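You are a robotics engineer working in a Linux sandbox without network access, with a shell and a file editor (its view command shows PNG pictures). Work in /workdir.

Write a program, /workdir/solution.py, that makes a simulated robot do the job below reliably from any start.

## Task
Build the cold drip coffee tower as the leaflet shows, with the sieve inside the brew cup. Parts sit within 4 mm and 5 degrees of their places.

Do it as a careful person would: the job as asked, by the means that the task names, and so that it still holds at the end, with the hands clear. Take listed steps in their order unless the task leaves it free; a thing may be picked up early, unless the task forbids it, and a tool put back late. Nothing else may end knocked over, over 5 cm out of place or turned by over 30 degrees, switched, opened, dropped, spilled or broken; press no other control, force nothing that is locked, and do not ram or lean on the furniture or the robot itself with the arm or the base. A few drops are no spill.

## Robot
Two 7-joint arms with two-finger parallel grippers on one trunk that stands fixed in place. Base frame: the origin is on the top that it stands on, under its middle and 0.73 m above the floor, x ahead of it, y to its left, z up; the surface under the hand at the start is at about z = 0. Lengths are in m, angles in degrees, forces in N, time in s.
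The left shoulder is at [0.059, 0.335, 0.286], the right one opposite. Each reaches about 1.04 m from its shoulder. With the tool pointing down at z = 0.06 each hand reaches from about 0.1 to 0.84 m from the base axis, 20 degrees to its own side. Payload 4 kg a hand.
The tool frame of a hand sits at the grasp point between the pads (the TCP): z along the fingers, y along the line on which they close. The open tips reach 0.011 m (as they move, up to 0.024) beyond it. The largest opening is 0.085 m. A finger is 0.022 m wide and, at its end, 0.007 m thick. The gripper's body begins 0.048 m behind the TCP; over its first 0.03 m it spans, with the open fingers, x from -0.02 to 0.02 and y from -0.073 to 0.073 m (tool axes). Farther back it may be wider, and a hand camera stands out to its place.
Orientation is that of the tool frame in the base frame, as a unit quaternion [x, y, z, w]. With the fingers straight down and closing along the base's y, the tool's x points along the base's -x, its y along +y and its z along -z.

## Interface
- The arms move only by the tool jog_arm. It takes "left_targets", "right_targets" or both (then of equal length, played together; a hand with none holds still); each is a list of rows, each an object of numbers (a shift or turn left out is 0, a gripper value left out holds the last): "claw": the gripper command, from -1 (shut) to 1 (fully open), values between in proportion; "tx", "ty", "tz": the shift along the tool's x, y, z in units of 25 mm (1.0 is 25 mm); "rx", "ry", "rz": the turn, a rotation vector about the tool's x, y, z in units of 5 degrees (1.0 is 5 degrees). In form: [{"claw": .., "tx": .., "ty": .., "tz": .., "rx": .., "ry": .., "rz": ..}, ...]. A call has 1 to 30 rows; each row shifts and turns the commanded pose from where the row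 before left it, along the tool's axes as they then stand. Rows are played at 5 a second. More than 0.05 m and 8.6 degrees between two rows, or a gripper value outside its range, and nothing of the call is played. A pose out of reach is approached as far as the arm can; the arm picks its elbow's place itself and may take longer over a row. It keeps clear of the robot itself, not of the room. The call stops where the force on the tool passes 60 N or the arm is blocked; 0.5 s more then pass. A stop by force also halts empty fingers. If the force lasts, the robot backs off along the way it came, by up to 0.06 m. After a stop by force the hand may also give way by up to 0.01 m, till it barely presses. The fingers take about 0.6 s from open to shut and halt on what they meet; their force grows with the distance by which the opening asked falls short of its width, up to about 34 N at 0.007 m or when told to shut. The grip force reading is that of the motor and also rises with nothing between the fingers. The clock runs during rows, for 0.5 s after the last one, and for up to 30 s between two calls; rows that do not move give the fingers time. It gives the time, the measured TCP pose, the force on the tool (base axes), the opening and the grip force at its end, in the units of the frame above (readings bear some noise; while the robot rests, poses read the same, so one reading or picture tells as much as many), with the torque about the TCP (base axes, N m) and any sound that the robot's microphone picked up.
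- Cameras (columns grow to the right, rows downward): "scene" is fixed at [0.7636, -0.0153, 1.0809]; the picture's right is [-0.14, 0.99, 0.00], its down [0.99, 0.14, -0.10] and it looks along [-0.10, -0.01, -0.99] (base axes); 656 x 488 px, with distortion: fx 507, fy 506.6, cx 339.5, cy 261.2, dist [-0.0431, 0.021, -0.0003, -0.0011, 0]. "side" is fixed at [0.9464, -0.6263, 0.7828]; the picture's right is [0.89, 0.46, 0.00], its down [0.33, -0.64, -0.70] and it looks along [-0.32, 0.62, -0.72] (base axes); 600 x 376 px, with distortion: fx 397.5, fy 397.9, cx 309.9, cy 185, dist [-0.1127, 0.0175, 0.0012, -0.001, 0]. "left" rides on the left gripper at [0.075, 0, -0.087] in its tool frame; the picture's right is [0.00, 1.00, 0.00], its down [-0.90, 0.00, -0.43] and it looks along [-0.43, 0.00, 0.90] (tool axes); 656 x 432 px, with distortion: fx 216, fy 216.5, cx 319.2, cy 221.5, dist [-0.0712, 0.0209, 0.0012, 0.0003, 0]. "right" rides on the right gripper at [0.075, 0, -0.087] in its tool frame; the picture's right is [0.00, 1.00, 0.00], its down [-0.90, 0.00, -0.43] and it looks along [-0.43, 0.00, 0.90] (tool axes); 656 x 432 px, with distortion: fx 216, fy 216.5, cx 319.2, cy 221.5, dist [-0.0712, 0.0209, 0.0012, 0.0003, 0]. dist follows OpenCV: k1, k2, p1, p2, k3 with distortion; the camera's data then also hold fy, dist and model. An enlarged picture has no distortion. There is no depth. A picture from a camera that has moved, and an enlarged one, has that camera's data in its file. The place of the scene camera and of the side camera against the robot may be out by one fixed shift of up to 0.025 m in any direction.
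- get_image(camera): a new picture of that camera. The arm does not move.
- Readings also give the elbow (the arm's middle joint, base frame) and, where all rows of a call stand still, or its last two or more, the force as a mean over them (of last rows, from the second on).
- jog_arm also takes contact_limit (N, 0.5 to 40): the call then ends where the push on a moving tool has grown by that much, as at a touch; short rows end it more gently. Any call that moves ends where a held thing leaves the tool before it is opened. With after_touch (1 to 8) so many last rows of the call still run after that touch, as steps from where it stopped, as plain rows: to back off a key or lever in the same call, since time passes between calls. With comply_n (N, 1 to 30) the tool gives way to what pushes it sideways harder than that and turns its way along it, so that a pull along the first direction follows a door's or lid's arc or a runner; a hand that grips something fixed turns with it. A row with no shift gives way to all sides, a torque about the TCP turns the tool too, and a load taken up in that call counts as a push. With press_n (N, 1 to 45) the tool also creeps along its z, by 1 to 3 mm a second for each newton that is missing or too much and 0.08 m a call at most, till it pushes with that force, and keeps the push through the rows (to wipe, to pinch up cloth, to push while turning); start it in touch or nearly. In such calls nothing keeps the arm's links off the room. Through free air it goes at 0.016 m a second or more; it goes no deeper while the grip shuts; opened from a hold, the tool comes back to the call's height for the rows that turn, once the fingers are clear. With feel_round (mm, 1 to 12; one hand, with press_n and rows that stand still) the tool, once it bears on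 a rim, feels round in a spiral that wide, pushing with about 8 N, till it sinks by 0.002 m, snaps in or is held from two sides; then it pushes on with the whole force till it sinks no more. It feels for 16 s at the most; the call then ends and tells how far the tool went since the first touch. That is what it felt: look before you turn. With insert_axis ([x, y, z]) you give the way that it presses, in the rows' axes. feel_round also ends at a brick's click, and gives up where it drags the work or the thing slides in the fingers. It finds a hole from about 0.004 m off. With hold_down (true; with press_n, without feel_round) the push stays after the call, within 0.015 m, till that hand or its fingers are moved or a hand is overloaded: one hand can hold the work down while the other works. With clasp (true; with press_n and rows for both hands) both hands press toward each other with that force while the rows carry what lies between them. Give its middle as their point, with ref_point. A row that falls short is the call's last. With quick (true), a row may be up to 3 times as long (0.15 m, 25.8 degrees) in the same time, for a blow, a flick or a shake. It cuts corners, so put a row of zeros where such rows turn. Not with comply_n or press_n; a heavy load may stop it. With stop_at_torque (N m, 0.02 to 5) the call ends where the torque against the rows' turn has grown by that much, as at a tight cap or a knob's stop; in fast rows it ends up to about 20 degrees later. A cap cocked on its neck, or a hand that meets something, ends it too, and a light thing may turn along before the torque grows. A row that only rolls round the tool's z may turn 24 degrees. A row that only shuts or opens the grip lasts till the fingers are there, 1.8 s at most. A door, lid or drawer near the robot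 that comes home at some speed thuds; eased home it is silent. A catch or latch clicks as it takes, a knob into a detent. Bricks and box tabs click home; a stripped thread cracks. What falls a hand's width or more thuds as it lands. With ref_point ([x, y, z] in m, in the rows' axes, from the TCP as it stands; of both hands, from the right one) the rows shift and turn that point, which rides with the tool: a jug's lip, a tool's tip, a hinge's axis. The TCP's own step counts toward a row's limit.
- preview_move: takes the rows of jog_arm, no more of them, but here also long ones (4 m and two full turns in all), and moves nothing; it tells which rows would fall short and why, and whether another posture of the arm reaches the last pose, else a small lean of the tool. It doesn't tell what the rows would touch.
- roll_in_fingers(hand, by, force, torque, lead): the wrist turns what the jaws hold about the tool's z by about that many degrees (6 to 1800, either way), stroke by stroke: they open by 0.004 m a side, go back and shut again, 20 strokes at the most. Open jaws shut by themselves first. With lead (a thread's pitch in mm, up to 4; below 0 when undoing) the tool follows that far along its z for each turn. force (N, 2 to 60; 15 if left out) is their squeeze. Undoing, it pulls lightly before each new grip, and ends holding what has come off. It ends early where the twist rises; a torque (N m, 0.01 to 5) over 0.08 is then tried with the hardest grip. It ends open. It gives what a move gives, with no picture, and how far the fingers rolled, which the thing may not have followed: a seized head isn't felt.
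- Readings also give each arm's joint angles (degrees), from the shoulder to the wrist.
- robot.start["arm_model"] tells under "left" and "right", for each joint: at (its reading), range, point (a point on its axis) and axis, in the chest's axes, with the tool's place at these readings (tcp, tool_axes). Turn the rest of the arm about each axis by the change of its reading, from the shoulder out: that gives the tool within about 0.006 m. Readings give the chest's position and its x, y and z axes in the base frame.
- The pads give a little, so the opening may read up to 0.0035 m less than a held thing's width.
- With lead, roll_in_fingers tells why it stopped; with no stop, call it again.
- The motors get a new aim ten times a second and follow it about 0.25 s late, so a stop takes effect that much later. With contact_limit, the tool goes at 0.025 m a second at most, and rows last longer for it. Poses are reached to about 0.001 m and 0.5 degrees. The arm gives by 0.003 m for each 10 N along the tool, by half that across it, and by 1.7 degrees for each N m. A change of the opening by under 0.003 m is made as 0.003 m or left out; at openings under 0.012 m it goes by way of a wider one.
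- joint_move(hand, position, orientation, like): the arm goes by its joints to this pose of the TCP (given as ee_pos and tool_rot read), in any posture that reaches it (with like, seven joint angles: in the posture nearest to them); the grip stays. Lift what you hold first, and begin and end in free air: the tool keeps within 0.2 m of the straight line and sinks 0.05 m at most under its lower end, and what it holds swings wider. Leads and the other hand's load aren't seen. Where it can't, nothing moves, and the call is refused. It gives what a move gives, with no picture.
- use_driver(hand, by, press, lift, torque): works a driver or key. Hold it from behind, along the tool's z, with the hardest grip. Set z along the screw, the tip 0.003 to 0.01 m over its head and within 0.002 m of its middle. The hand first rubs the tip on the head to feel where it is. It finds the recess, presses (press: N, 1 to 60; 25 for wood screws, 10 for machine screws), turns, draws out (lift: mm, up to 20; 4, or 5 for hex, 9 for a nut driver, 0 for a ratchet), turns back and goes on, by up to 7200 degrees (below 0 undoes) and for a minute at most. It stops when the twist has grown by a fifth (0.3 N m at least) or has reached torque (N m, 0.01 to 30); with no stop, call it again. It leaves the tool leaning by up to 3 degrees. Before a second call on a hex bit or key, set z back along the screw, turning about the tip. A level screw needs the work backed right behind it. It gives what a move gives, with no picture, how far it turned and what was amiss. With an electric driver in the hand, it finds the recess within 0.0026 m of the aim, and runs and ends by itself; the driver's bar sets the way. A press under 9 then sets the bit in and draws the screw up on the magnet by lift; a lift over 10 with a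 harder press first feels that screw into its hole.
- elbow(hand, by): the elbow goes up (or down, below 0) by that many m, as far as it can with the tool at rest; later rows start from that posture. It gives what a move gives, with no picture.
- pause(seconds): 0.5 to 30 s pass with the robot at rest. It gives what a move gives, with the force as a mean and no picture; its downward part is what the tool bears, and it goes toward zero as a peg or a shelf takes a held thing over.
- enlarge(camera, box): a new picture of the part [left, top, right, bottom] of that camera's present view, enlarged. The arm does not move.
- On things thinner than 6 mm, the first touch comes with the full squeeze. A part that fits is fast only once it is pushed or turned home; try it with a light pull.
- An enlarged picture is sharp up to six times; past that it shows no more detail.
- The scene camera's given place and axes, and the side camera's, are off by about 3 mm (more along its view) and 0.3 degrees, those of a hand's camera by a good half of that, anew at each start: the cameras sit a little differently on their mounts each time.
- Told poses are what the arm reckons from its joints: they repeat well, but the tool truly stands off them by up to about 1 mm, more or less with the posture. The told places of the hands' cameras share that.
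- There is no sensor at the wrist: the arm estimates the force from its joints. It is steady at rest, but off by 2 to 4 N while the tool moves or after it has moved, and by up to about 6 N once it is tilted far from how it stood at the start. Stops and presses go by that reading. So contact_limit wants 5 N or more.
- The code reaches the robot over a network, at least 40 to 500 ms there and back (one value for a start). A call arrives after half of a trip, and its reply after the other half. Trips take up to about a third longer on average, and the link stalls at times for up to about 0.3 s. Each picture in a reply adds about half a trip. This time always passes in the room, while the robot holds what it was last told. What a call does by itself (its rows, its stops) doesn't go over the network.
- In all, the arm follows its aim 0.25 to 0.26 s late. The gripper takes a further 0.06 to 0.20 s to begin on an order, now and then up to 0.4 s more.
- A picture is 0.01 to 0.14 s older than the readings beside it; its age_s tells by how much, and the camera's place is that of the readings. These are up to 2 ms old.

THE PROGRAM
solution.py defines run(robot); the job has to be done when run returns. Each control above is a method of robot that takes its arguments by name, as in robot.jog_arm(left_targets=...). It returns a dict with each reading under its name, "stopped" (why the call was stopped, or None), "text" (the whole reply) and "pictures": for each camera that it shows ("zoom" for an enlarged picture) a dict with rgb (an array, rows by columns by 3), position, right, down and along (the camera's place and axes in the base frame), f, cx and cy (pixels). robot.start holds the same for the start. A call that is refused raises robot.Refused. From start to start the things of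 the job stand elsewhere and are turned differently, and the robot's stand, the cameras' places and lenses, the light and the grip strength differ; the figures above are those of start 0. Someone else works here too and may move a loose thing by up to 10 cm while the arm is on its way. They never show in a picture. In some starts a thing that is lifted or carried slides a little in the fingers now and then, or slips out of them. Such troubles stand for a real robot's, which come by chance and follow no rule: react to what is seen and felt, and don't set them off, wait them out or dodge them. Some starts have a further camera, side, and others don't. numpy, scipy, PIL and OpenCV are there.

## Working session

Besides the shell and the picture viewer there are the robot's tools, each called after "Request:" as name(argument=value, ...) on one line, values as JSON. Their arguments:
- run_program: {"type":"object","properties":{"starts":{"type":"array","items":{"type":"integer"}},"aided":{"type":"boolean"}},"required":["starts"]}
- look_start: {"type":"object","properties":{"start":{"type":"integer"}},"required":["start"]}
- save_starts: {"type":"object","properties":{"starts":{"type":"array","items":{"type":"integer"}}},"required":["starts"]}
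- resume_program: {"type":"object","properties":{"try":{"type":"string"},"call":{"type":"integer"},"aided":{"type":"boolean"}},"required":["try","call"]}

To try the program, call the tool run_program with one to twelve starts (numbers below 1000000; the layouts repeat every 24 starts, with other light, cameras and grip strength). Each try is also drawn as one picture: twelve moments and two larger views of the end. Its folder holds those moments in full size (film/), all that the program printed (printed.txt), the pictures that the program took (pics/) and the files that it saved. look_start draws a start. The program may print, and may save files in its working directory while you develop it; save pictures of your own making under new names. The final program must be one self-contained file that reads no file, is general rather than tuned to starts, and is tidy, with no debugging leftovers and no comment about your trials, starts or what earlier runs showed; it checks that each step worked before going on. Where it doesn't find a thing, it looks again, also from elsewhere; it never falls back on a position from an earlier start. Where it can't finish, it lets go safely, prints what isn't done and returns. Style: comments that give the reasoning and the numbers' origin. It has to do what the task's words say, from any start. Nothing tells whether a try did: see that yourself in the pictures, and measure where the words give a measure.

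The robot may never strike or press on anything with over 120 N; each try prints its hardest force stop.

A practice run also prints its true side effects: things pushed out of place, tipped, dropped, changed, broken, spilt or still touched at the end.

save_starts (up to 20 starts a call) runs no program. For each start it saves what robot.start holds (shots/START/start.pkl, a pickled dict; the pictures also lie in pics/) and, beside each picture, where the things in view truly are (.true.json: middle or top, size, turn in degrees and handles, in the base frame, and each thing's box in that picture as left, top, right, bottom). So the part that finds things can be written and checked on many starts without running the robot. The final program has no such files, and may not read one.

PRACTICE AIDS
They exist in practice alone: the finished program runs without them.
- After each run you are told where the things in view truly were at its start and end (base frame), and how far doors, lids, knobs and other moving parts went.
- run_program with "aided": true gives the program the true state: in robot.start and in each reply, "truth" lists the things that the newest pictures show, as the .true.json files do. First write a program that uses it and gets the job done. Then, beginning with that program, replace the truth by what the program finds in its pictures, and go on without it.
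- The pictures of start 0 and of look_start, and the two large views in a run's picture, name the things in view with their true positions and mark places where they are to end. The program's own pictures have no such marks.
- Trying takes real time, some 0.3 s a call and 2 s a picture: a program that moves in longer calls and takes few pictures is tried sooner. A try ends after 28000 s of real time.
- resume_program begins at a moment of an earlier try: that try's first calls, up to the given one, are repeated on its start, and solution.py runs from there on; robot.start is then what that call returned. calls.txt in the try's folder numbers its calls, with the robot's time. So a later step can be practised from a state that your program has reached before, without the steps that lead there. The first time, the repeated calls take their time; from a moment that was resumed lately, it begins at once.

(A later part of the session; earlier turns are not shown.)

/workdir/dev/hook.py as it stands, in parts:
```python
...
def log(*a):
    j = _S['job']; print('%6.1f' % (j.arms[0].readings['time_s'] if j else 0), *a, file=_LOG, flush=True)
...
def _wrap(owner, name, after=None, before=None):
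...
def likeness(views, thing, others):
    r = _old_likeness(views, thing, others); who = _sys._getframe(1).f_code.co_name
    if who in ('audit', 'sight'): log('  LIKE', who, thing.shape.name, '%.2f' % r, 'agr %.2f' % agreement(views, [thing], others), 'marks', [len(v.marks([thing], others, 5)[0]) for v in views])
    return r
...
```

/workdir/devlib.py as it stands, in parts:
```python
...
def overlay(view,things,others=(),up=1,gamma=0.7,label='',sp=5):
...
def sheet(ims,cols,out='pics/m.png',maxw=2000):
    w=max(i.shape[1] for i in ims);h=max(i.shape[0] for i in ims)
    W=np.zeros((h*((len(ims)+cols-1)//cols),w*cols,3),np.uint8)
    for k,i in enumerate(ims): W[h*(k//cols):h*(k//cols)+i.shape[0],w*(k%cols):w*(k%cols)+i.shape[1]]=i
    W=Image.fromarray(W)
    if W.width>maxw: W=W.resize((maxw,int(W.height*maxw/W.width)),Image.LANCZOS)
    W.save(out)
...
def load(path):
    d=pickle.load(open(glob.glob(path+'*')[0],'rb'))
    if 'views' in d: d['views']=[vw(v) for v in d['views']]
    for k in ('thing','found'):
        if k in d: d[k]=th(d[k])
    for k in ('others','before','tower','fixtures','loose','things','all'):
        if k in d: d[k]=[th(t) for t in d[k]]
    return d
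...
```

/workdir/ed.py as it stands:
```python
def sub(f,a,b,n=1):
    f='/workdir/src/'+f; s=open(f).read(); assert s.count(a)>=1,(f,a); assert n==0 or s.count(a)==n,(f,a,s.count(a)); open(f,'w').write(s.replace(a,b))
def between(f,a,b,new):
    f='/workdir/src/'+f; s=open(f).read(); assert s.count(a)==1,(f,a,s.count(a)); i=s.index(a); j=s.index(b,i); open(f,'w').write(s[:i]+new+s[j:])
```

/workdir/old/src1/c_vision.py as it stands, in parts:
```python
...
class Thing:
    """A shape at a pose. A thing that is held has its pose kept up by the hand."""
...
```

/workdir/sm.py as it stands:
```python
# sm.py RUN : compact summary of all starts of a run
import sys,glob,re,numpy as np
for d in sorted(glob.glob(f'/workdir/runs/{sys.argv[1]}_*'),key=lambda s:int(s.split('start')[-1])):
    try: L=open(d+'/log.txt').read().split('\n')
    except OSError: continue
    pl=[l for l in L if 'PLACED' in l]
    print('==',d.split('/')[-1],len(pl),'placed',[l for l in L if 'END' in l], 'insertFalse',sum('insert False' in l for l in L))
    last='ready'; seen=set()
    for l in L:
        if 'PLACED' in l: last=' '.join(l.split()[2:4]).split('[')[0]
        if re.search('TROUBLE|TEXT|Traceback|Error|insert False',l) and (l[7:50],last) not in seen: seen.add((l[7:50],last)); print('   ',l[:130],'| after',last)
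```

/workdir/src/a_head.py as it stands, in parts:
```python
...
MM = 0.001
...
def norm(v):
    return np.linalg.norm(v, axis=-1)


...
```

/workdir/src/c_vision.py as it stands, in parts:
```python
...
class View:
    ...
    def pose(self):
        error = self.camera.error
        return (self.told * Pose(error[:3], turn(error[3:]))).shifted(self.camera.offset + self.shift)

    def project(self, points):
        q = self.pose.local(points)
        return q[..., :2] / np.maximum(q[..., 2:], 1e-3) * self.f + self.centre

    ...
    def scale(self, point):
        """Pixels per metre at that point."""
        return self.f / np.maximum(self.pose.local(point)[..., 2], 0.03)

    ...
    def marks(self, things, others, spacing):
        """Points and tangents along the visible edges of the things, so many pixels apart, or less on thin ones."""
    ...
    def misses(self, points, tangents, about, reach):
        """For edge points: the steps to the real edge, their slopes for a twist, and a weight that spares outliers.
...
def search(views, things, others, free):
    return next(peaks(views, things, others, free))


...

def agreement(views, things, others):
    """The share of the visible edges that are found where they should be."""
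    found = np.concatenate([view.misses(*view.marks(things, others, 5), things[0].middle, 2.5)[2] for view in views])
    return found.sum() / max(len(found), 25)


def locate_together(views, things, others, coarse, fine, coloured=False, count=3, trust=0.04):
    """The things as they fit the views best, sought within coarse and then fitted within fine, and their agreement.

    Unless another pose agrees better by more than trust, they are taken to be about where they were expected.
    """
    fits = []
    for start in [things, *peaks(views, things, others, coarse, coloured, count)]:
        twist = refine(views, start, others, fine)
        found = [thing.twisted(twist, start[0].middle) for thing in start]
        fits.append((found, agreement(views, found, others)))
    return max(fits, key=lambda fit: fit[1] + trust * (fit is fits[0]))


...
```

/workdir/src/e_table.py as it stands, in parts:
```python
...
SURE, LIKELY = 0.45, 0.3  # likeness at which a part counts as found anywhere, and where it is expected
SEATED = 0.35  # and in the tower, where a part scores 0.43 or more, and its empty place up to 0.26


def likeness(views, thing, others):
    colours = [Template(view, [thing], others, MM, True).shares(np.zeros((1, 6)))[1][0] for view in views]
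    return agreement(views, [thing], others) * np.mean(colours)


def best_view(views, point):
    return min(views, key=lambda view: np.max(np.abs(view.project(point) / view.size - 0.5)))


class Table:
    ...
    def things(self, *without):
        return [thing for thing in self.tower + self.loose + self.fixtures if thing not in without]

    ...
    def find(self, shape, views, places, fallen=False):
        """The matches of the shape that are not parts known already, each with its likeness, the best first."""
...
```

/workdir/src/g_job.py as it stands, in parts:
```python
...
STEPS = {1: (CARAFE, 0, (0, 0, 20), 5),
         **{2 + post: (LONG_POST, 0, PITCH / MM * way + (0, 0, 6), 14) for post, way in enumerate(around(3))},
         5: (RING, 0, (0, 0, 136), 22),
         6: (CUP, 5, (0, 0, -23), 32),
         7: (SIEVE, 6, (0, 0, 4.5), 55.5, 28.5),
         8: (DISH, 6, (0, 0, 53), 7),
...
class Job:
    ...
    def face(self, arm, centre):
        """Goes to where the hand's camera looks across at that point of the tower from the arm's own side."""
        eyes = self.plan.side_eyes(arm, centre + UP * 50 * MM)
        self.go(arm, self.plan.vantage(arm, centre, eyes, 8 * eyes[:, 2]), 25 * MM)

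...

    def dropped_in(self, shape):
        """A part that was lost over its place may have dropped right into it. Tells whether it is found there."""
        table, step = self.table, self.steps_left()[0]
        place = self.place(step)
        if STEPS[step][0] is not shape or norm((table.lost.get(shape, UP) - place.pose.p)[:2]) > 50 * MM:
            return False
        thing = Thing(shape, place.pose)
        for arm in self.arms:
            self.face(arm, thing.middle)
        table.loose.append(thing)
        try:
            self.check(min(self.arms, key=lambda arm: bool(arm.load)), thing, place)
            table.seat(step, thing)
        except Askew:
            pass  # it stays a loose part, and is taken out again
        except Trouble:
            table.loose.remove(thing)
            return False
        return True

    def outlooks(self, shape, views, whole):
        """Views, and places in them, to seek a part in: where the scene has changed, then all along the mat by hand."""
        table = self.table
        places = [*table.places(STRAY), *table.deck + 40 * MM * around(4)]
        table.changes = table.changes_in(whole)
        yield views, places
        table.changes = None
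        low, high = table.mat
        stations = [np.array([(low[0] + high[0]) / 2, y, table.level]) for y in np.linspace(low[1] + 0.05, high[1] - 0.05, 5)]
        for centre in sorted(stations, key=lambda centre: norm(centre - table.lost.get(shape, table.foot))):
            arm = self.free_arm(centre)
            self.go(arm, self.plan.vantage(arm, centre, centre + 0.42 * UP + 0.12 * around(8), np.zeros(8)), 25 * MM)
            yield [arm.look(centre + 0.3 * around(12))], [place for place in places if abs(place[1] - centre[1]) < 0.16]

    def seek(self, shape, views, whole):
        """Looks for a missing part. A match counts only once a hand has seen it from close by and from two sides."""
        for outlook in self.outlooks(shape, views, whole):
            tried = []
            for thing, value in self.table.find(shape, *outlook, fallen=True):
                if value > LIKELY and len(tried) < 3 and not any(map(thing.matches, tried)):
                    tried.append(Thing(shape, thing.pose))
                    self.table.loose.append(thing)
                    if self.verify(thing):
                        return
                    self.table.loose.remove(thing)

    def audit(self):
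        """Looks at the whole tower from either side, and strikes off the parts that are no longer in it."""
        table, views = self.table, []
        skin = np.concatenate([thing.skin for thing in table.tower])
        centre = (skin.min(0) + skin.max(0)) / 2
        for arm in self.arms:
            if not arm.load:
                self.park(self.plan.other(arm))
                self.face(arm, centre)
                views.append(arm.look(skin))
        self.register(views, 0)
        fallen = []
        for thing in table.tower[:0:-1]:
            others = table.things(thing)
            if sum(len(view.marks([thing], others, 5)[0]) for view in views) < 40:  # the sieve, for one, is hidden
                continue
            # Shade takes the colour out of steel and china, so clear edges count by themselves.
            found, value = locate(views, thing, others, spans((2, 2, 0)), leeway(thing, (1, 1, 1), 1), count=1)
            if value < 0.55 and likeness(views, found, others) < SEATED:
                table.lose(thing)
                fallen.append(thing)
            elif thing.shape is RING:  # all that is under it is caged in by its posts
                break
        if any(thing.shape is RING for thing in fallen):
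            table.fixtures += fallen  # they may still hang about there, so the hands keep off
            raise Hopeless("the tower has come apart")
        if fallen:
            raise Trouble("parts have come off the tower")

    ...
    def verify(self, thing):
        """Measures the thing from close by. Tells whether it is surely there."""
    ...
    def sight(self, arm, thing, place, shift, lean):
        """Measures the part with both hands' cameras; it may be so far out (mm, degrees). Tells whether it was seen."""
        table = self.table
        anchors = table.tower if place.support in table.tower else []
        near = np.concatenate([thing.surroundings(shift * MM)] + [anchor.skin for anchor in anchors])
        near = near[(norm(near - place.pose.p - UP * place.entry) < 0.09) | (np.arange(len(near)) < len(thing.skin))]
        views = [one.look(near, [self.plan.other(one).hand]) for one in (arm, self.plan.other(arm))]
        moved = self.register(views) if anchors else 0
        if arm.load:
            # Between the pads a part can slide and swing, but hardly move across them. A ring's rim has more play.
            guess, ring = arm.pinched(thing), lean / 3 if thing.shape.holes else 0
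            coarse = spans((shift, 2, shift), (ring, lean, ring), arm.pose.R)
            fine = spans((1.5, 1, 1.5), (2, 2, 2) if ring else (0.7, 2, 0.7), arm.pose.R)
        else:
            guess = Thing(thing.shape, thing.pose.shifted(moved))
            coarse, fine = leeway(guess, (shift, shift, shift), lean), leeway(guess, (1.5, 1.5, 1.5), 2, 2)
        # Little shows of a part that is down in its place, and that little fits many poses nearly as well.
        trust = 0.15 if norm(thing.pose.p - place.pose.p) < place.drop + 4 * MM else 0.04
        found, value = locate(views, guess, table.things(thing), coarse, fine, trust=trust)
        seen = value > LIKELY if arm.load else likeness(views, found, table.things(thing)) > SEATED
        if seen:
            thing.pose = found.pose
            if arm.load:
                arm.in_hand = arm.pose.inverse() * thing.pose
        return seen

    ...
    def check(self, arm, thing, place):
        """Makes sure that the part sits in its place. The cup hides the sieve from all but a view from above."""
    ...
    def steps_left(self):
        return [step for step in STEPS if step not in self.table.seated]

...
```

```bash
cd /workdir && cat > e1.py <<'E'
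from ed import *
between('c_vision.py','def agreement(','def locate_together','''def agreement(views, things, others, own=False):
    """The share of the visible edges that are found where they should be.

    With own, those are left out that run within 1.5 mm of an edge of the others, and so would be there anyway.
    """
    about, found = things[0].middle, np.zeros(0)
    for view in views:
        points, tangents = view.marks(things, others, 5)
        if own:
            gaps = norm(view.project(points)[:, None] - view.project(view.marks(others, (), 2)[0])).min(1, initial=np.inf)
            apart = gaps > max(1.5 * MM * view.scale(about), 2.5)
            points, tangents = points[apart], tangents[apart]
        found = np.r_[found, view.misses(points, tangents, about, 2.5)[2]]
    return found.sum() / max(len(found), 25)


''')
sub('e_table.py','def likeness(views, thing, others):','def likeness(views, thing, others, own=False):')
sub('e_table.py','return agreement(views, [thing], others) * np.mean(colours)','return agreement(views, [thing], others, own) * np.mean(colours)')
sub('e_table.py','its empty place up to 0.26','its empty place up to 0.28')
sub('g_job.py','likeness(views, found, table.things(thing)) > SEATED','likeness(views, found, table.things(thing), own=True) > SEATED')
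between('g_job.py','    def dropped_in(','    def outlooks(','''    def dropped_in(self, shape):
        """A part that was lost over its place may have dropped right into it. Tells whether it is found there."""
        table, step = self.table, self.steps_left()[0]
        place = self.place(step)
        if STEPS[step][0] is not shape or shape not in table.lost or norm((table.lost[shape] - place.pose.p)[:2]) > 50 * MM:
            return False
        thing = Thing(shape, place.pose)
        for arm in self.arms:
            self.face(arm, thing.middle)
        try:
            self.check(min(self.arms, key=lambda arm: bool(arm.load)), thing, place)
        except Askew:
            return self.adopt(thing)  # to be taken out again
        except Lost:
            return False
        table.seated[step] = thing
        return True

    def adopt(self, thing):
        """A find counts as a loose part only once a hand has seen it from close by and from two sides."""
        self.table.loose.append(thing)
        if not self.verify(thing):
            self.table.loose.remove(thing)
        return thing in self.table.loose

''')
between('g_job.py','    def seek(','    def audit(','''    def seek(self, shape, views, whole):
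        """Looks for a missing part, and follows up the best three matches of each outlook."""
        for outlook in self.outlooks(shape, views, whole):
            tried = []
            for thing, value in self.table.find(shape, *outlook, fallen=True):
                if value > LIKELY and len(tried) < 3 and not any(map(thing.matches, tried)):
                    tried.append(Thing(shape, thing.pose))
                    if self.adopt(thing):
                        return

''')
E
python e1.py && sed -i 's/^def likeness(views, thing, others):/def likeness(views, thing, others, own=False):/; s/r = _old_likeness(views, thing, others);/r = _old_likeness(views, thing, others, own);/' dev/hook.py && cat >> dev/hook.py <<'E'
_wrap(Job, 'dropped_in', lambda r, b, dt, self, s: r and log('TEXT DROPPED_IN', s.name, 'seated' if s not in [t.shape for t in self.table.loose] else 'or loose', len(self.table.seated)))
E
cat > t69b.py <<'E'
from devlib import *
for run,ds in (('054_start306',('d069','d070','d076')),('054_start308',('d065','d067','d073'))):
    for k in ds:
        d=load(f'runs/{run}/{k}'); t0=time.time(); print(k,round(likeness(d['views'],d['found'],d['others'],True),2),'%.2fs'%(time.time()-t0))
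E
python t69b.py; awk 'length>128' src/*.py; ./mk.sh dev/hook.py dev/drop2.py
```

```text
d069 0.21 0.19s
d070 0.2 0.18s
d076 0.74 0.18s
d065 0.13 0.18s
d067 0.14 0.18s
d073 0.59 0.18s
```

Request:
run_program(starts=[265,266,269,274,279,283], aided=true)

```text
start 265: the program ran to its end; ended at 1299 s after 690 calls; force stops 0; side effects: none; picture: runs/055_start265/film.png
truly, at the start (base frame, m): long post middle [0.695, -0.175, 0.085], turned 90.0 degrees; short post middle [0.695, 0.325, 0.058], turned 90.0 degrees; long post middle [0.695, -0.235, 0.085], turned 90.0 degrees; short post middle [0.695, 0.385, 0.058], turned 90.0 degrees; long post middle [0.695, -0.295, 0.085], turned 90.0 degrees; short post middle [0.695, 0.445, 0.058], turned 90.0 degrees; wooden ring middle [0.525, -0.245, 0.023], turned 90.0 degrees; wooden ring middle [0.525, 0.395, 0.023], turned 90.0 degrees; small carafe middle [0.48, -0.09, 0.049], turned 90.0 degrees; steel brew cup middle [0.579, -0.115, 0.038], turned 107.0 degrees; coffee sieve middle [0.734, 0.023, 0.03], turned 29.0 degrees; white drip dish middle [0.584, 0.213, 0.019], turned 15.0 degrees; blue water reservoir middle [0.48, 0.24, 0.061], turned 90.0 degrees; reservoir lid middle [0.725, 0.26, 0.018], turned -142.0 degrees; brass valve rod middle [0.704, 0.126, 0.057], turned 90.0 degrees; coffee tower leaflet middle [0.233, -0.049, 0.133], turned 98.0 degrees
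truly, at the end (base frame, m): long post middle [0.58, 0.023, 0.09], turned 70.0 degrees; short post middle [0.695, 0.325, 0.058], turned 90.0 degrees; long post middle [0.581, 0.127, 0.09], turned 158.0 degrees; short post middle [0.695, 0.385, 0.058], turned 90.0 degrees; long post middle [0.49, 0.075, 0.09], turned 134.0 degrees; short post middle [0.695, 0.445, 0.058], turned 90.0 degrees; wooden ring middle [0.525, -0.245, 0.023], turned 90.0 degrees; wooden ring middle [0.55, 0.075, 0.148], turned -30.0 degrees; small carafe middle [0.55, 0.073, 0.069], turned 105.0 degrees; steel brew cup middle [0.549, 0.074, 0.15], turned 120.0 degrees; coffee sieve middle [0.501, 0.163, 0.022], turned -40.0 degrees; white drip dish middle [0.584, 0.213, 0.019], turned 14.0 degrees; blue water reservoir middle [0.48, 0.24, 0.061], turned 90.0 degrees; reservoir lid middle [0.725, 0.26, 0.018], turned -142.0 degrees; brass valve rod middle [0.704, 0.126, 0.057], turned 90.0 degrees
Trouble: the sieve slipped out of the fingers.
Trouble: no sieve is found.
Trouble: the sieve is not where it was seen.
Trouble: the sieve is not where it was seen.
Trouble: the sieve is not where it was seen.
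Trouble: the sieve could not be taken as it lay.
Trouble: the sieve could not be taken as it lay.
Trouble: the sieve could not be taken as it lay.
Trouble: the sieve could not be taken as it lay.
Trouble: the sieve is not where it was seen.
Trouble: the sieve is not where it was seen.
Trouble: the sieve could not be taken as it lay.
Trouble: the sieve could not be taken as it lay.
Trouble: the sieve could not be taken as it lay.
Not in place: sieve, dish, short post, short post, short post, ring, reservoir, lid, rod.

start 266: the program ran to its end; ended at 1326 s after 750 calls; force stops 0; side effects: none; picture: runs/055_start266/film.png
truly, at the start (base frame, m): long post middle [0.695, -0.275, 0.085], turned 90.0 degrees; short post middle [0.695, 0.225, 0.058], turned 90.0 degrees; long post middle [0.695, -0.335, 0.085], turned 90.0 degrees; short post middle [0.695, 0.285, 0.058], turned 90.0 degrees; long post middle [0.695, -0.395, 0.085], turned 90.0 degrees; short post middle [0.695, 0.345, 0.058], turned 90.0 degrees; wooden ring middle [0.525, -0.345, 0.023], turned 90.0 degrees; wooden ring middle [0.525, 0.295, 0.023], turned 90.0 degrees; small carafe middle [0.488, -0.211, 0.049], turned -97.0 degrees; steel brew cup middle [0.59, -0.19, 0.038], turned 90.0 degrees; coffee sieve middle [0.663, -0.195, 0.03], turned 110.0 degrees; white drip dish middle [0.59, 0.14, 0.019], turned 90.0 degrees; blue water reservoir middle [0.48, 0.14, 0.061], turned 90.0 degrees; reservoir lid middle [0.721, 0.108, 0.018], turned 110.0 degrees; brass valve rod middle [0.704, 0.026, 0.057], turned 90.0 degrees; coffee tower leaflet middle [0.253, -0.243, 0.133], turned 87.0 degrees
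truly, at the end (base frame, m): long post middle [0.58, -0.077, 0.09], turned 136.0 degrees; short post middle [0.579, -0.077, 0.202], turned 22.0 degrees; long post middle [0.49, -0.025, 0.09], turned 119.0 degrees; short post middle [0.49, -0.025, 0.202], turned 60.0 degrees; long post middle [0.58, 0.026, 0.09], turned 165.0 degrees; short post middle [0.58, 0.026, 0.202], turned 90.0 degrees; wooden ring middle [0.55, -0.026, 0.148], turned 90.0 degrees; wooden ring middle [0.55, -0.026, 0.242], turned 90.0 degrees; small carafe middle [0.55, -0.025, 0.069], turned -76.0 degrees; steel brew cup middle [0.55, -0.025, 0.15], turned 101.0 degrees; coffee sieve middle [0.551, -0.026, 0.146], turned 100.0 degrees; white drip dish middle [0.551, -0.026, 0.184], turned 75.0 degrees; blue water reservoir middle [0.55, -0.026, 0.269], turned 21.0 degrees; reservoir lid middle [0.55, -0.026, 0.324], turned 52.0 degrees; brass valve rod middle [0.55, -0.026, 0.302], turned 118.0 degrees; coffee tower leaflet middle [0.253, -0.243, 0.133], turned 87.0 degrees
Trouble: the cup slipped out of the fingers.
Trouble: the sieve slipped out of the fingers.
Trouble: the dish slipped out of the fingers.
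Trouble: the lid slipped out of the fingers.
Trouble: the rod slipped out of the fingers.
The tower is built.

start 269: the program ran to its end; ended at 1188 s after 782 calls; force stops 0; side effects: none; picture: runs/055_start269/film.png
truly, at the start (base frame, m): long post middle [0.695, -0.175, 0.085], turned 90.0 degrees; short post middle [0.695, 0.325, 0.058], turned 90.0 degrees; long post middle [0.695, -0.235, 0.085], turned 90.0 degrees; short post middle [0.695, 0.385, 0.058], turned 90.0 degrees; long post middle [0.695, -0.295, 0.085], turned 90.0 degrees; short post middle [0.695, 0.445, 0.058], turned 90.0 degrees; wooden ring middle [0.525, -0.245, 0.023], turned 90.0 degrees; wooden ring middle [0.525, 0.395, 0.023], turned 90.0 degrees; small carafe middle [0.48, -0.09, 0.049], turned 90.0 degrees; steel brew cup middle [0.615, -0.06, 0.038], turned 109.0 degrees; coffee sieve middle [0.706, 0.018, 0.03], turned -42.0 degrees; white drip dish middle [0.585, 0.267, 0.019], turned -169.0 degrees; blue water reservoir middle [0.483, 0.203, 0.061], turned -97.0 degrees; reservoir lid middle [0.721, 0.243, 0.018], turned 116.0 degrees; brass valve rod middle [0.704, 0.126, 0.057], turned 90.0 degrees; coffee tower leaflet middle [0.24, -0.052, 0.133], turned 90.0 degrees
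truly, at the end (base frame, m): long post middle [0.49, 0.075, 0.09], turned 121.0 degrees; short post middle [0.49, 0.075, 0.202], turned 68.0 degrees; long post middle [0.58, 0.023, 0.09], turned 83.0 degrees; short post middle [0.58, 0.128, 0.202], turned 37.0 degrees; long post middle [0.58, 0.127, 0.09], turned 127.0 degrees; short post middle [0.579, 0.023, 0.202], turned 23.0 degrees; wooden ring middle [0.549, 0.076, 0.242], turned 90.0 degrees; wooden ring middle [0.55, 0.075, 0.148], turned -30.0 degrees; small carafe middle [0.55, 0.075, 0.069], turned 105.0 degrees; steel brew cup middle [0.549, 0.075, 0.15], turned 93.0 degrees; coffee sieve middle [0.55, 0.075, 0.146], turned -56.0 degrees; white drip dish middle [0.549, 0.075, 0.184], turned 168.0 degrees; blue water reservoir middle [0.549, 0.075, 0.269], turned -150.0 degrees; reservoir lid middle [0.549, 0.074, 0.324], turned 96.0 degrees; brass valve rod middle [0.55, 0.074, 0.302], turned 121.0 degrees
Trouble: the sieve slipped out of the fingers.
Trouble: the reservoir slipped out of the fingers.
Trouble: the lid slipped out of the fingers.
Trouble: the rod slipped out of the fingers.
The tower is built.

start 274: the program ran to its end; ended at 2021 s after 1008 calls; force stops 0; side effects: none; picture: runs/055_start274/film.png
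truly, at the start (base frame, m): long post middle [0.695, -0.275, 0.085], turned 90.0 degrees; short post middle [0.695, 0.225, 0.058], turned 90.0 degrees; long post middle [0.695, -0.335, 0.085], turned 90.0 degrees; short post middle [0.695, 0.285, 0.058], turned 90.0 degrees; long post middle [0.695, -0.395, 0.085], turned 90.0 degrees; short post middle [0.695, 0.345, 0.058], turned 90.0 degrees; wooden ring middle [0.525, -0.345, 0.023], turned 90.0 degrees; wooden ring middle [0.525, 0.295, 0.023], turned 90.0 degrees; small carafe middle [0.48, -0.19, 0.049], turned 90.0 degrees; steel brew cup middle [0.574, -0.165, 0.038], turned -128.0 degrees; coffee sieve middle [0.733, -0.073, 0.03], turned 124.0 degrees; white drip dish middle [0.563, 0.11, 0.019], turned -146.0 degrees; blue water reservoir middle [0.48, 0.14, 0.061], turned 90.0 degrees; reservoir lid middle [0.677, 0.155, 0.018], turned 104.0 degrees; brass valve rod middle [0.704, 0.026, 0.057], turned 90.0 degrees; coffee tower leaflet middle [0.257, -0.199, 0.133], turned 84.0 degrees
truly, at the end (base frame, m): long post middle [0.58, -0.077, 0.09], turned 83.0 degrees; short post middle [0.58, -0.077, 0.202], turned 30.0 degrees; long post middle [0.58, 0.027, 0.09], turned 162.0 degrees; short post middle [0.58, 0.027, 0.202], turned 37.0 degrees; long post middle [0.49, -0.025, 0.09], turned 136.0 degrees; short post middle [0.49, -0.024, 0.202], turned 60.0 degrees; wooden ring middle [0.55, -0.026, 0.148], turned 90.0 degrees; wooden ring middle [0.55, -0.025, 0.242], turned 90.0 degrees; small carafe middle [0.55, -0.025, 0.069], turned -46.0 degrees; steel brew cup middle [0.55, -0.026, 0.15], turned -137.0 degrees; coffee sieve middle [0.55, -0.025, 0.146], turned 138.0 degrees; white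 drip dish middle [0.55, -0.025, 0.184], turned -21.0 degrees; blue water reservoir middle [0.55, -0.025, 0.269], turned 21.0 degrees; reservoir lid middle [0.549, -0.025, 0.324], turned 175.0 degrees; brass valve rod middle [0.55, -0.025, 0.302], turned 113.0 degrees; coffee tower leaflet middle [0.257, -0.199, 0.133], turned 84.0 degrees
Trouble: the carafe slipped out of the fingers.
Trouble: no carafe is found.
Trouble: the long post has slid far in the fingers.
Trouble: the cup slipped out of the fingers.
Trouble: the sieve slipped out of the fingers.
Trouble: the dish slipped out of the fingers.
Trouble: the lid slipped out of the fingers.
The tower is built.

start 279: the program ran to its end; ended at 1106 s after 681 calls; force stops 0; side effects: none; picture: runs/055_start279/film.png
truly, at the start (base frame, m): long post middle [0.695, -0.225, 0.085], turned 90.0 degrees; short post middle [0.695, 0.275, 0.058], turned 90.0 degrees; long post middle [0.695, -0.285, 0.085], turned 90.0 degrees; short post middle [0.695, 0.335, 0.058], turned 90.0 degrees; long post middle [0.695, -0.345, 0.085], turned 90.0 degrees; short post middle [0.695, 0.395, 0.058], turned 90.0 degrees; wooden ring middle [0.525, -0.295, 0.023], turned 90.0 degrees; wooden ring middle [0.525, 0.345, 0.023], turned 90.0 degrees; small carafe middle [0.462, -0.169, 0.049], turned -80.0 degrees; steel brew cup middle [0.59, -0.14, 0.038], turned 90.0 degrees; coffee sieve middle [0.73, -0.079, 0.03], turned -59.0 degrees; white drip dish middle [0.589, 0.174, 0.019], turned 50.0 degrees; blue water reservoir middle [0.48, 0.19, 0.061], turned 90.0 degrees; reservoir lid middle [0.729, 0.203, 0.018], turned 118.0 degrees; brass valve rod middle [0.704, 0.076, 0.057], turned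 90.0 degrees; coffee tower leaflet middle [0.269, -0.137, 0.133], turned 93.0 degrees
truly, at the end (base frame, m): long post middle [0.58, 0.077, 0.09], turned 120.0 degrees; short post middle [0.58, 0.076, 0.202], turned 104.0 degrees; long post middle [0.58, -0.027, 0.09], turned 83.0 degrees; short post middle [0.491, 0.025, 0.202], turned 60.0 degrees; long post middle [0.49, 0.025, 0.09], turned 120.0 degrees; short post middle [0.58, -0.027, 0.202], turned 83.0 degrees; wooden ring middle [0.55, 0.025, 0.148], turned 90.0 degrees; wooden ring middle [0.55, 0.025, 0.242], turned 90.0 degrees; small carafe middle [0.55, 0.025, 0.069], turned -73.0 degrees; steel brew cup middle [0.55, 0.025, 0.15], turned 112.0 degrees; coffee sieve middle [0.55, 0.024, 0.146], turned -48.0 degrees; white drip dish middle [0.55, 0.025, 0.184], turned 66.0 degrees; blue water reservoir middle [0.549, 0.026, 0.269], turned 39.0 degrees; reservoir lid middle [0.549, 0.027, 0.324], turned 98.0 degrees; brass valve rod middle [0.55, 0.027, 0.302], turned 119.0 degrees
Trouble: the sieve slipped out of the fingers.
Trouble: the lid slipped out of the fingers.
Trouble: the rod slipped out of the fingers.
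The tower is built.

start 283: the program ran to its end; ended at 2411 s after 971 calls; force stops 0; side effects: none; picture: runs/055_start283/film.png
truly, at the start (base frame, m): long post middle [0.695, -0.275, 0.085], turned 90.0 degrees; short post middle [0.695, 0.225, 0.058], turned 90.0 degrees; long post middle [0.695, -0.335, 0.085], turned 90.0 degrees; short post middle [0.695, 0.285, 0.058], turned 90.0 degrees; long post middle [0.695, -0.395, 0.085], turned 90.0 degrees; short post middle [0.695, 0.345, 0.058], turned 90.0 degrees; wooden ring middle [0.525, -0.345, 0.023], turned 90.0 degrees; wooden ring middle [0.525, 0.295, 0.023], turned 90.0 degrees; small carafe middle [0.502, -0.206, 0.049], turned -80.0 degrees; steel brew cup middle [0.59, -0.19, 0.038], turned 90.0 degrees; coffee sieve middle [0.676, -0.075, 0.03], turned 65.0 degrees; white drip dish middle [0.562, 0.17, 0.019], turned -175.0 degrees; blue water reservoir middle [0.48, 0.14, 0.061], turned 90.0 degrees; reservoir lid middle [0.665, 0.16, 0.018], turned -168.0 degrees; brass valve rod middle [0.704, 0.026, 0.057], turned 90.0 degrees; coffee tower leaflet middle [0.275, -0.228, 0.133], turned 89.0 degrees
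truly, at the end (base frame, m): long post middle [0.509, -0.343, 0.084], turned 133.0 degrees; short post middle [0.695, 0.225, 0.058], turned 90.0 degrees; long post middle [0.493, -0.05, 0.09], turned -55.0 degrees; short post middle [0.695, 0.285, 0.058], turned 90.0 degrees; long post middle [0.625, -0.381, 0.084], turned 95.0 degrees; short post middle [0.695, 0.345, 0.058], turned 90.0 degrees; wooden ring middle [0.613, -0.04, 0.071], turned -135.0 degrees; wooden ring middle [0.525, 0.295, 0.023], turned 90.0 degrees; small carafe middle [0.551, -0.041, 0.069], turned -40.0 degrees; steel brew cup middle [0.59, -0.19, 0.038], turned 90.0 degrees; coffee sieve middle [0.676, -0.075, 0.03], turned 65.0 degrees; white drip dish middle [0.562, 0.17, 0.019], turned -175.0 degrees; blue water reservoir middle [0.48, 0.14, 0.061], turned 90.0 degrees; reservoir lid middle [0.665, 0.16, 0.018], turned -168.0 degrees; brass valve rod middle [0.704, 0.026, 0.057], turned 90.0 degrees; coffee tower leaflet middle [0.275, -0.228, 0.133], turned 89.0 degrees
Trouble: the long post has slid far in the fingers.
Trouble: the long post slipped out of the fingers.
Trouble: the ring slipped out of the fingers.
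Trouble: parts have come off the tower.
Trouble: the long post is not where it was seen.
Trouble: the long post is not where it was seen.
Trouble: the long post is not where it was seen.
Trouble: no long post is found.
Trouble: no long post is found.
Trouble: the tower is not where it was seen.
Trouble: parts have come off the tower.
Trouble: the right arm has no clear way to [ 0.59 -0.09  0.2 ].
Trouble: the right arm has no clear way to [ 0.59 -0.09  0.2 ].
Trouble: the right arm has no clear way to [ 0.59 -0.09  0.2 ].
Trouble: the right arm has no clear way to [ 0.59 -0.09  0.21].
Trouble: the right arm has no clear way to [ 0.59 -0.09  0.21].
Not in place: long post, long post, ring, cup, sieve, dish, short post, short post, short post, ring, reservoir, lid, rod.
```

```bash
cd /workdir && python sm.py 055 | cut -c1-150
```

```text
== 055_start265 6 placed ['1299.3 END real 1721 rss 479 MB'] insertFalse 0
     178.3 TEXT mode 1 | after carafe 
     178.3 TEXT FORCED DROP long post [580.   22.6  33.3] tilt 0.4 | after carafe 
     502.5 TEXT mode 0 | after cup 
     502.5 TEXT FORCED DROP sieve [567.  114.6 229.7] tilt 0.2 | after cup 
     507.3 TROUBLE the sieve slipped out of the fingers | after cup 
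     530.0 TROUBLE the sieve is not in its place | after cup 
     555.5 TROUBLE the sieve is not where it was seen | after cup 
     677.4 TROUBLE no sieve is found | after cup 
     923.2 TROUBLE the sieve could not be taken as it lay | after cup 
== 055_start266 12 placed ['1325.6 END real 1504 rss 460 MB'] insertFalse 0
      16.6 TEXT UNWIND right [133.2, -39.8, 83.9, 87.4, 39.9, 95.9, 133.7] [-26.6, 13.2, 1.7, 85.2, -0.3, 81.7, 58.6] [ 0.42 -0.52  0. | after ready
     480.8 TEXT mode 2 | after ring 
     480.8 TEXT FORCED DROP cup [550.5 -26.1 182.9] tilt 0.2 | after ring 
     486.2 TROUBLE the cup slipped out of the fingers | after ring 
     500.8 TEXT DROPPED_IN cup seated 7 | after ring 
     546.4 TEXT mode 0 | after ring 
     546.4 TEXT FORCED DROP sieve [554.4 -85.8 229.8] tilt 0.3 | after ring 
     551.7 TROUBLE the sieve slipped out of the fingers | after ring 
     693.9 TEXT mode 2 | after sieve 
     693.9 TEXT FORCED DROP dish [551.5 -25.4 210. ] tilt 0.3 | after sieve 
     699.3 TROUBLE the dish slipped out of the fingers | after sieve 
     712.4 TEXT DROPPED_IN dish seated 9 | after sieve 
    1120.9 TEXT mode 0 | after reservoir 
    1120.9 TEXT FORCED DROP lid [538.9  30.3 370.8] tilt 0.3 | after reservoir 
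    1126.6 TROUBLE the lid slipped out of the fingers | after reservoir 
    1286.0 TEXT mode 2 | after lid 
    1286.0 TEXT FORCED DROP rod [549.9 -26.5 365. ] tilt 0.2 | after lid 
    1291.0 TROUBLE the rod slipped out of the fingers | after lid 
    1304.9 TEXT DROPPED_IN rod seated 16 | after lid 
== 055_start269 12 placed ['1188.3 END real 1422 rss 459 MB'] insertFalse 0
     560.9 TEXT mode 1 | after cup 
     560.9 TEXT FORCED DROP sieve [548.5  75.6 186.6] tilt 0.1 | after cup 
     565.6 TROUBLE the sieve slipped out of the fingers | after cup 
     584.4 TEXT DROPPED_IN sieve seated 8 | after cup 
     939.6 TEXT mode 0 | after ring 
     939.6 TEXT FORCED DROP reservoir [564.5 130.1 296.6] tilt 0.0 | after ring 
     944.7 TROUBLE the reservoir slipped out of the fingers | after ring 
    1088.5 TEXT mode 2 | after reservoir 
    1088.5 TEXT FORCED DROP lid [548.8  74.5 351.2] tilt 0.3 | after reservoir 
    1093.6 TROUBLE the lid slipped out of the fingers | after reservoir 
    1103.9 TEXT DROPPED_IN lid seated 15 | after reservoir 
    1155.4 TEXT FORCED DROP rod [550.2  74.3 364.3] tilt 0.2 | after reservoir 
    1160.3 TROUBLE the rod slipped out of the fingers | after reservoir 
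    1170.7 TEXT DROPPED_IN rod seated 16 | after reservoir 
== 055_start274 13 placed ['2020.7 END real 2251 rss 487 MB'] insertFalse 0
     142.5 TEXT mode 0 | after ready
     142.5 TEXT FORCED DROP carafe [558.4 -72.4  82.3] tilt 0.4 | after ready
     148.5 TROUBLE the carafe slipped out of the fingers | after ready
     184.3 TROUBLE the carafe is not in its place | after ready
     235.2 TROUBLE the carafe is not where it was seen | after ready
     423.2 TROUBLE no carafe is found | after ready
     714.4 TEXT mode 2 | after long post
     714.4 TEXT FORCED DROP long post [579.6  25.8  57.1] tilt 0.1 | after long post
     720.0 TROUBLE the long post has slid far in the fingers | after long post
     986.7 TEXT mode 1 | after ring 
     986.7 TEXT FORCED DROP cup [550.6 -27.  158.6] tilt 0.2 | after ring 
     992.6 TROUBLE the cup slipped out of the fingers | after ring 
    1007.6 TEXT DROPPED_IN cup seated 7 | after ring 
    1062.7 TEXT mode 2 | after ring 
    1062.7 TEXT FORCED DROP sieve [550.3 -27.6 210. ] tilt 0.2 | after ring 
    1068.1 TROUBLE the sieve slipped out of the fingers | after ring 
    1092.2 TEXT DROPPED_IN sieve seated 8 | after ring 
    1150.0 TEXT mode 0 | after ring 
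    1150.0 TEXT FORCED DROP dish [539.1  21.6 230.7] tilt 0.0 | after ring 
    1155.6 TROUBLE the dish slipped out of the fingers | after ring 
    1186.1 TROUBLE the dish is not in its place | after ring 
    1742.8 TEXT mode 0 | after reservoir 
    1742.8 TEXT FORCED DROP lid [558.    9.3 371.9] tilt 0.2 | after reservoir 
    1748.6 TROUBLE the lid slipped out of the fingers | after reservoir 
    1778.8 TROUBLE the lid is not in its place | after reservoir 
== 055_start279 12 placed ['1106.4 END real 1326 rss 463 MB'] insertFalse 0
     511.7 TEXT mode 1 | after cup 
     511.7 TEXT FORCED DROP sieve [549.5  24.7 187.3] tilt 0.2 | after cup 
     516.7 TROUBLE the sieve slipped out of the fingers | after cup 
     537.3 TEXT DROPPED_IN sieve seated 8 | after cup 
     993.2 TEXT mode 1 | after reservoir 
     993.2 TEXT FORCED DROP lid [549.3  25.7 328.4] tilt 0.1 | after reservoir 
     998.5 TROUBLE the lid slipped out of the fingers | after reservoir 
    1013.2 TEXT DROPPED_IN lid seated 15 | after reservoir 
    1069.5 TEXT FORCED DROP rod [549.7  27.1 339.7] tilt 0.3 | after reservoir 
    1074.5 TROUBLE the rod slipped out of the fingers | after reservoir 
    1086.0 TEXT DROPPED_IN rod seated 16 | after reservoir 
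== 055_start283 4 placed ['2410.6 END real 2838 rss 489 MB'] insertFalse 0
     189.1 TROUBLE the long post has slid far in the fingers | after carafe 
     205.0 TROUBLE the long post slipped out of the fingers | after carafe 
     515.8 TEXT mode 0 | after long post
     515.8 TEXT FORCED DROP ring [547.7 -55.1 215.5] tilt 0.4 | after long post
     521.5 TROUBLE the ring slipped out of the fingers | after long post
     549.0 TROUBLE the ring is not in its place | after long post
     573.6 TROUBLE the ring is not where it was seen | after long post
     676.8 TROUBLE parts have come off the tower | after long post
     812.8 TROUBLE the long post does not sit right | after long post
     824.8 TROUBLE the long post is not where it was seen | after long post
    1204.8 TEXT DROPPED_IN long post or loose 4 | after long post
    1617.7 TROUBLE no long post is found | after long post
    2080.2 TROUBLE the tower is not where it was seen | after long post
    2304.1 TROUBLE the right arm has no clear way to [ 0.59 -0.09  0.2 ] | after long post
```

```bash
cd /workdir && awk '/FORCED DROP sieve/ {p=1} p' runs/055_start265/log.txt | grep -v "confirm\|ELBOW\|SNAP\|locate\|^.\{7\}      sieve\|LIKE" | cut -c1-170 | head -70
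```

```text
 502.5 TEXT FORCED DROP sieve [567.  114.6 229.7] tilt 0.2
 505.7       TRUTH coffee sieve [501. 163.  22.] tilt 111
 507.3 TROUBLE the sieve slipped out of the fingers
 530.0 TROUBLE the sieve is not in its place
 530.0 FIND d045 sieve 14.7s scene changes 1205
 555.5 TROUBLE the sieve is not where it was seen
 555.5   VERIFY False sieve [538.  155.6  27.4] tilt 69.0
 561.2 TROUBLE the sieve is not where it was seen
 561.2   VERIFY False sieve [499.2 150.1   7.2] tilt 0.0
 563.8 FIND d050 sieve 7.7s left changes False
 577.5 TROUBLE the sieve is not where it was seen
 577.5   VERIFY False sieve [788.  137.7  53.2] tilt 180.0
 582.1 FIND d054 sieve 6.1s left changes False
 592.8 TROUBLE the sieve is not where it was seen
 592.8   VERIFY False sieve [787.6 259.4  51.1] tilt 180.0
 598.9 TROUBLE the sieve is not where it was seen
 598.9   VERIFY False sieve [797.4 185.9   7.8] tilt 0.0
 606.8 FIND d059 sieve 6.5s right changes False
 624.5 TROUBLE the sieve is not where it was seen
 624.5   VERIFY False sieve [433.    2.3  28.8] tilt 82.5
 629.7 FIND d063 sieve 6.2s left changes False
 641.6 FIND d064 sieve 6.4s right changes False
 653.4 TROUBLE the sieve is not where it was seen
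 653.4   VERIFY False sieve [ 480.6 -441.5   31.3] tilt 64.5
 658.1 TROUBLE the sieve is not where it was seen
 658.1   VERIFY False sieve [ 451.7 -390.8   28.9] tilt 111.0
 663.6 TROUBLE the sieve is not where it was seen
 663.6   VERIFY False sieve [ 499.1 -391.    28.9] tilt 111.0
 663.6 AUDIT begins
 677.4 AUDIT ok
 677.4 TROUBLE no sieve is found
 700.6 TROUBLE the sieve is not in its place
 700.6 FIND d082 sieve 13.4s scene changes 1388
 722.2 FIND d083 sieve 7.7s left changes False
 732.4 FIND d084 sieve 5.9s left changes False
 743.3 TROUBLE the sieve is not where it was seen
 743.3   VERIFY False sieve [557.2  82.3 152.1] tilt 0.0
 747.6   inspected sieve [554.2  80.7 197.3] tilt 153.0 0.55
 747.6   VERIFY True sieve [554.2  80.7 197.3] tilt 153.0
 747.6 CHOOSE None 1.5s
 755.1 TROUBLE the sieve is not where it was seen
 755.1   VERIFY False sieve [554.2  80.7 197.3] tilt 153.0
 755.1 TROUBLE the sieve is not where it was seen
 760.6     move left [0.42 0.52 0.34] err 2.9 mm 0.47 deg j [-10  13  23  86  -5  82  63] pred [-4 82 62] strain 0.00
 780.4 TROUBLE the sieve is not in its place
 780.4 FIND d098 sieve 12.9s scene changes 703
 799.6     move right [ 0.42 -0.52  0.34] err 2.4 mm 0.65 deg j [-16  13  17  86  -4  82  63] pred [  4  82 -61] strain 0.00
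 803.6   inspected sieve [550.5  76.1 191.2] tilt 160.5 0.64
 803.6   VERIFY True sieve [550.5  76.1 191.2] tilt 160.5
 803.6 CHOOSE None 1.3s
 810.6 TROUBLE the sieve is not where it was seen
 810.6   VERIFY False sieve [550.5  76.1 191.2] tilt 160.5
 810.6 TROUBLE the sieve is not where it was seen
 836.9 TROUBLE the sieve is not in its place
 836.9 FIND d111 sieve 12.1s scene changes 765
 855.5     move right [ 0.42 -0.52  0.34] err 2.7 mm 0.29 deg j [-14  14  18  85  -4  82  62] pred [  3  82 -61] strain 0.00
 859.5   inspected sieve [551.2  75.9 189.5] tilt 163.2 0.59
 859.5   VERIFY True sieve [551.2  75.9 189.5] tilt 163.2
 859.5 CHOOSE None 1.3s
 866.3 TROUBLE the sieve is not where it was seen
 866.3   VERIFY False sieve [551.2  75.9 189.5] tilt 163.2
 866.3 TROUBLE the sieve is not where it was seen
 871.8     move left [0.42 0.52 0.34] err 2.4 mm 0.38 deg j [-4 14 31 86 -7 82 65] pred [-6 82 64] strain 0.00
 881.0     move right [ 0.56 -0.19  0.27] err 2.2 mm 0.25 deg j [  9  35  16  72 -34  86 -15] pred [32 86 17] strain 0.00
 893.2 TROUBLE the sieve is not in its place
 893.2 FIND d124 sieve 12.9s scene changes 955
 916.4   inspected sieve [550.6  76.  190.9] tilt 161.4 0.64
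 916.4   VERIFY True sieve [550.6  76.  190.9] tilt 161.4
 916.4 CHOOSE None 1.3s
 923.2   inspected sieve [551.3  75.9 189.4] tilt 161.0 0.56
```

```bash
cd /workdir && cat > t70.py <<'E'
from devlib import *
ims=[]
for k in ('d045','d050','d054'):
    d=load(f'runs/055_start265/{k}'); P=np.array([.501,.163,.02]); v=best_view(d['views'],P); im=overlay(v,[],up=2,label=k)
    c=(v.project(P)*2).astype(int); r=260; cv2.circle(im,tuple(c),70,(255,0,0),1)
    ims.append(np.pad(im,((r,r),(r,r),(0,0)))[c[1]:c[1]+2*r,c[0]:c[0]+2*r].copy())
sheet(ims,3)
import re,collections
R=collections.defaultdict(list)
for d in sorted(glob.glob('runs/05[45]*')+glob.glob('runs/048*')+glob.glob('runs/037*')):
    if not os.path.exists(d+'/log.txt'): continue
    last=None
    for l in open(d+'/log.txt'):
        m=re.search(r'locate (d\d+)',l)
        if m: last=m.group(1)
        if 'inspected' in l:
            m=re.search(r'inspected (.*?) \[(.*?)\] tilt (\S+) (\S+)',l); D=load(f'{d}/{last}'); p=np.array(m.group(2).split(),float)*MM
            if float(m.group(3))>8 and norm(D['found'].pose.p-p)>1e-4: continue
            a=[np.mean([likeness([v],D['found'],D['others'],o) for v in D['views']]) for o in (False,True)]
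            R[m.group(1)].append(a)
            if a[1]<0.5 or a[0]-a[1]>0.05: print(d[5:],m.group(0),np.round(a,2))
for k in R: print(k,len(R[k]),np.min(R[k],0).round(2),np.median(R[k],0).round(2))
E
python t70.py; ls runs/055_start265/s*survey* | head -3
```

```text
037_start243 inspected carafe [ 553.1 -201.7    8.2] tilt 0.3 0.76 [0.12 0.12]
037_start245 inspected stand [480.1 240.    9.5] tilt 0.9 0.49 [0.49 0.49]
037_start245 inspected reservoir [483.6 200.9   8.3] tilt 0.4 0.49 [0.49 0.48]
037_start246 inspected stand [479.1 139.8   8.3] tilt 0.8 0.47 [0.47 0.47]
037_start246 inspected reservoir [484.   98.4   7.6] tilt 0.3 0.50 [0.5  0.49]
048_start264 inspected cup [ 592.4 -189.7    8.1] tilt 0.3 0.40 [0.46 0.46]
048_start264 inspected rod [ 759.8 -140.4   17.5] tilt 0.7 0.32 [0.32 0.32]
048_start264 inspected rod [ 756.6 -383.3    8.6] tilt 0.7 0.32 [0.32 0.32]
055_start269 inspected reservoir [482.8 200.6   8.3] tilt 0.5 0.50 [0.5 0.5]
055_start274 inspected cup [ 574.1 -166.3    8.2] tilt 0.2 0.48 [0.48 0.48]
055_start283 inspected long post [580.7 -77.2  13.4] tilt 4.6 0.47 [0.22 0.22]
055_start283 inspected long post [580.3 -76.2  14.3] tilt 5.2 0.49 [0.49 0.49]
055_start283 inspected long post [560.6  13.6  15.3] tilt 0.1 0.36 [0.36 0.35]
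055_start283 inspected long post [576.2  16.4  15. ] tilt 6.9 0.80 [0.34 0.32]
055_start283 inspected long post [585.2  20.8  14.4] tilt 7.1 0.43 [0.43 0.43]
stand 9 [0.47 0.47] [0.52 0.51]
reservoir 28 [0.49 0.48] [0.73 0.74]
carafe 22 [0.12 0.12] [0.85 0.85]
long post 62 [0.22 0.22] [0.81 0.81]
ring 35 [0.74 0.73] [0.86 0.86]
cup 28 [0.46 0.46] [0.7 0.7]
sieve 25 [0.53 0.53] [0.81 0.81]
dish 24 [0.71 0.72] [0.84 0.84]
short post 53 [0.63 0.63] [0.74 0.75]
lid 21 [0.64 0.64] [0.91 0.91]
rod 21 [0.32 0.32] [0.73 0.73]
runs/055_start265/s0319_survey.pkl
runs/055_start265/s0399_survey.pkl
runs/055_start265/s0438_survey.pkl
```

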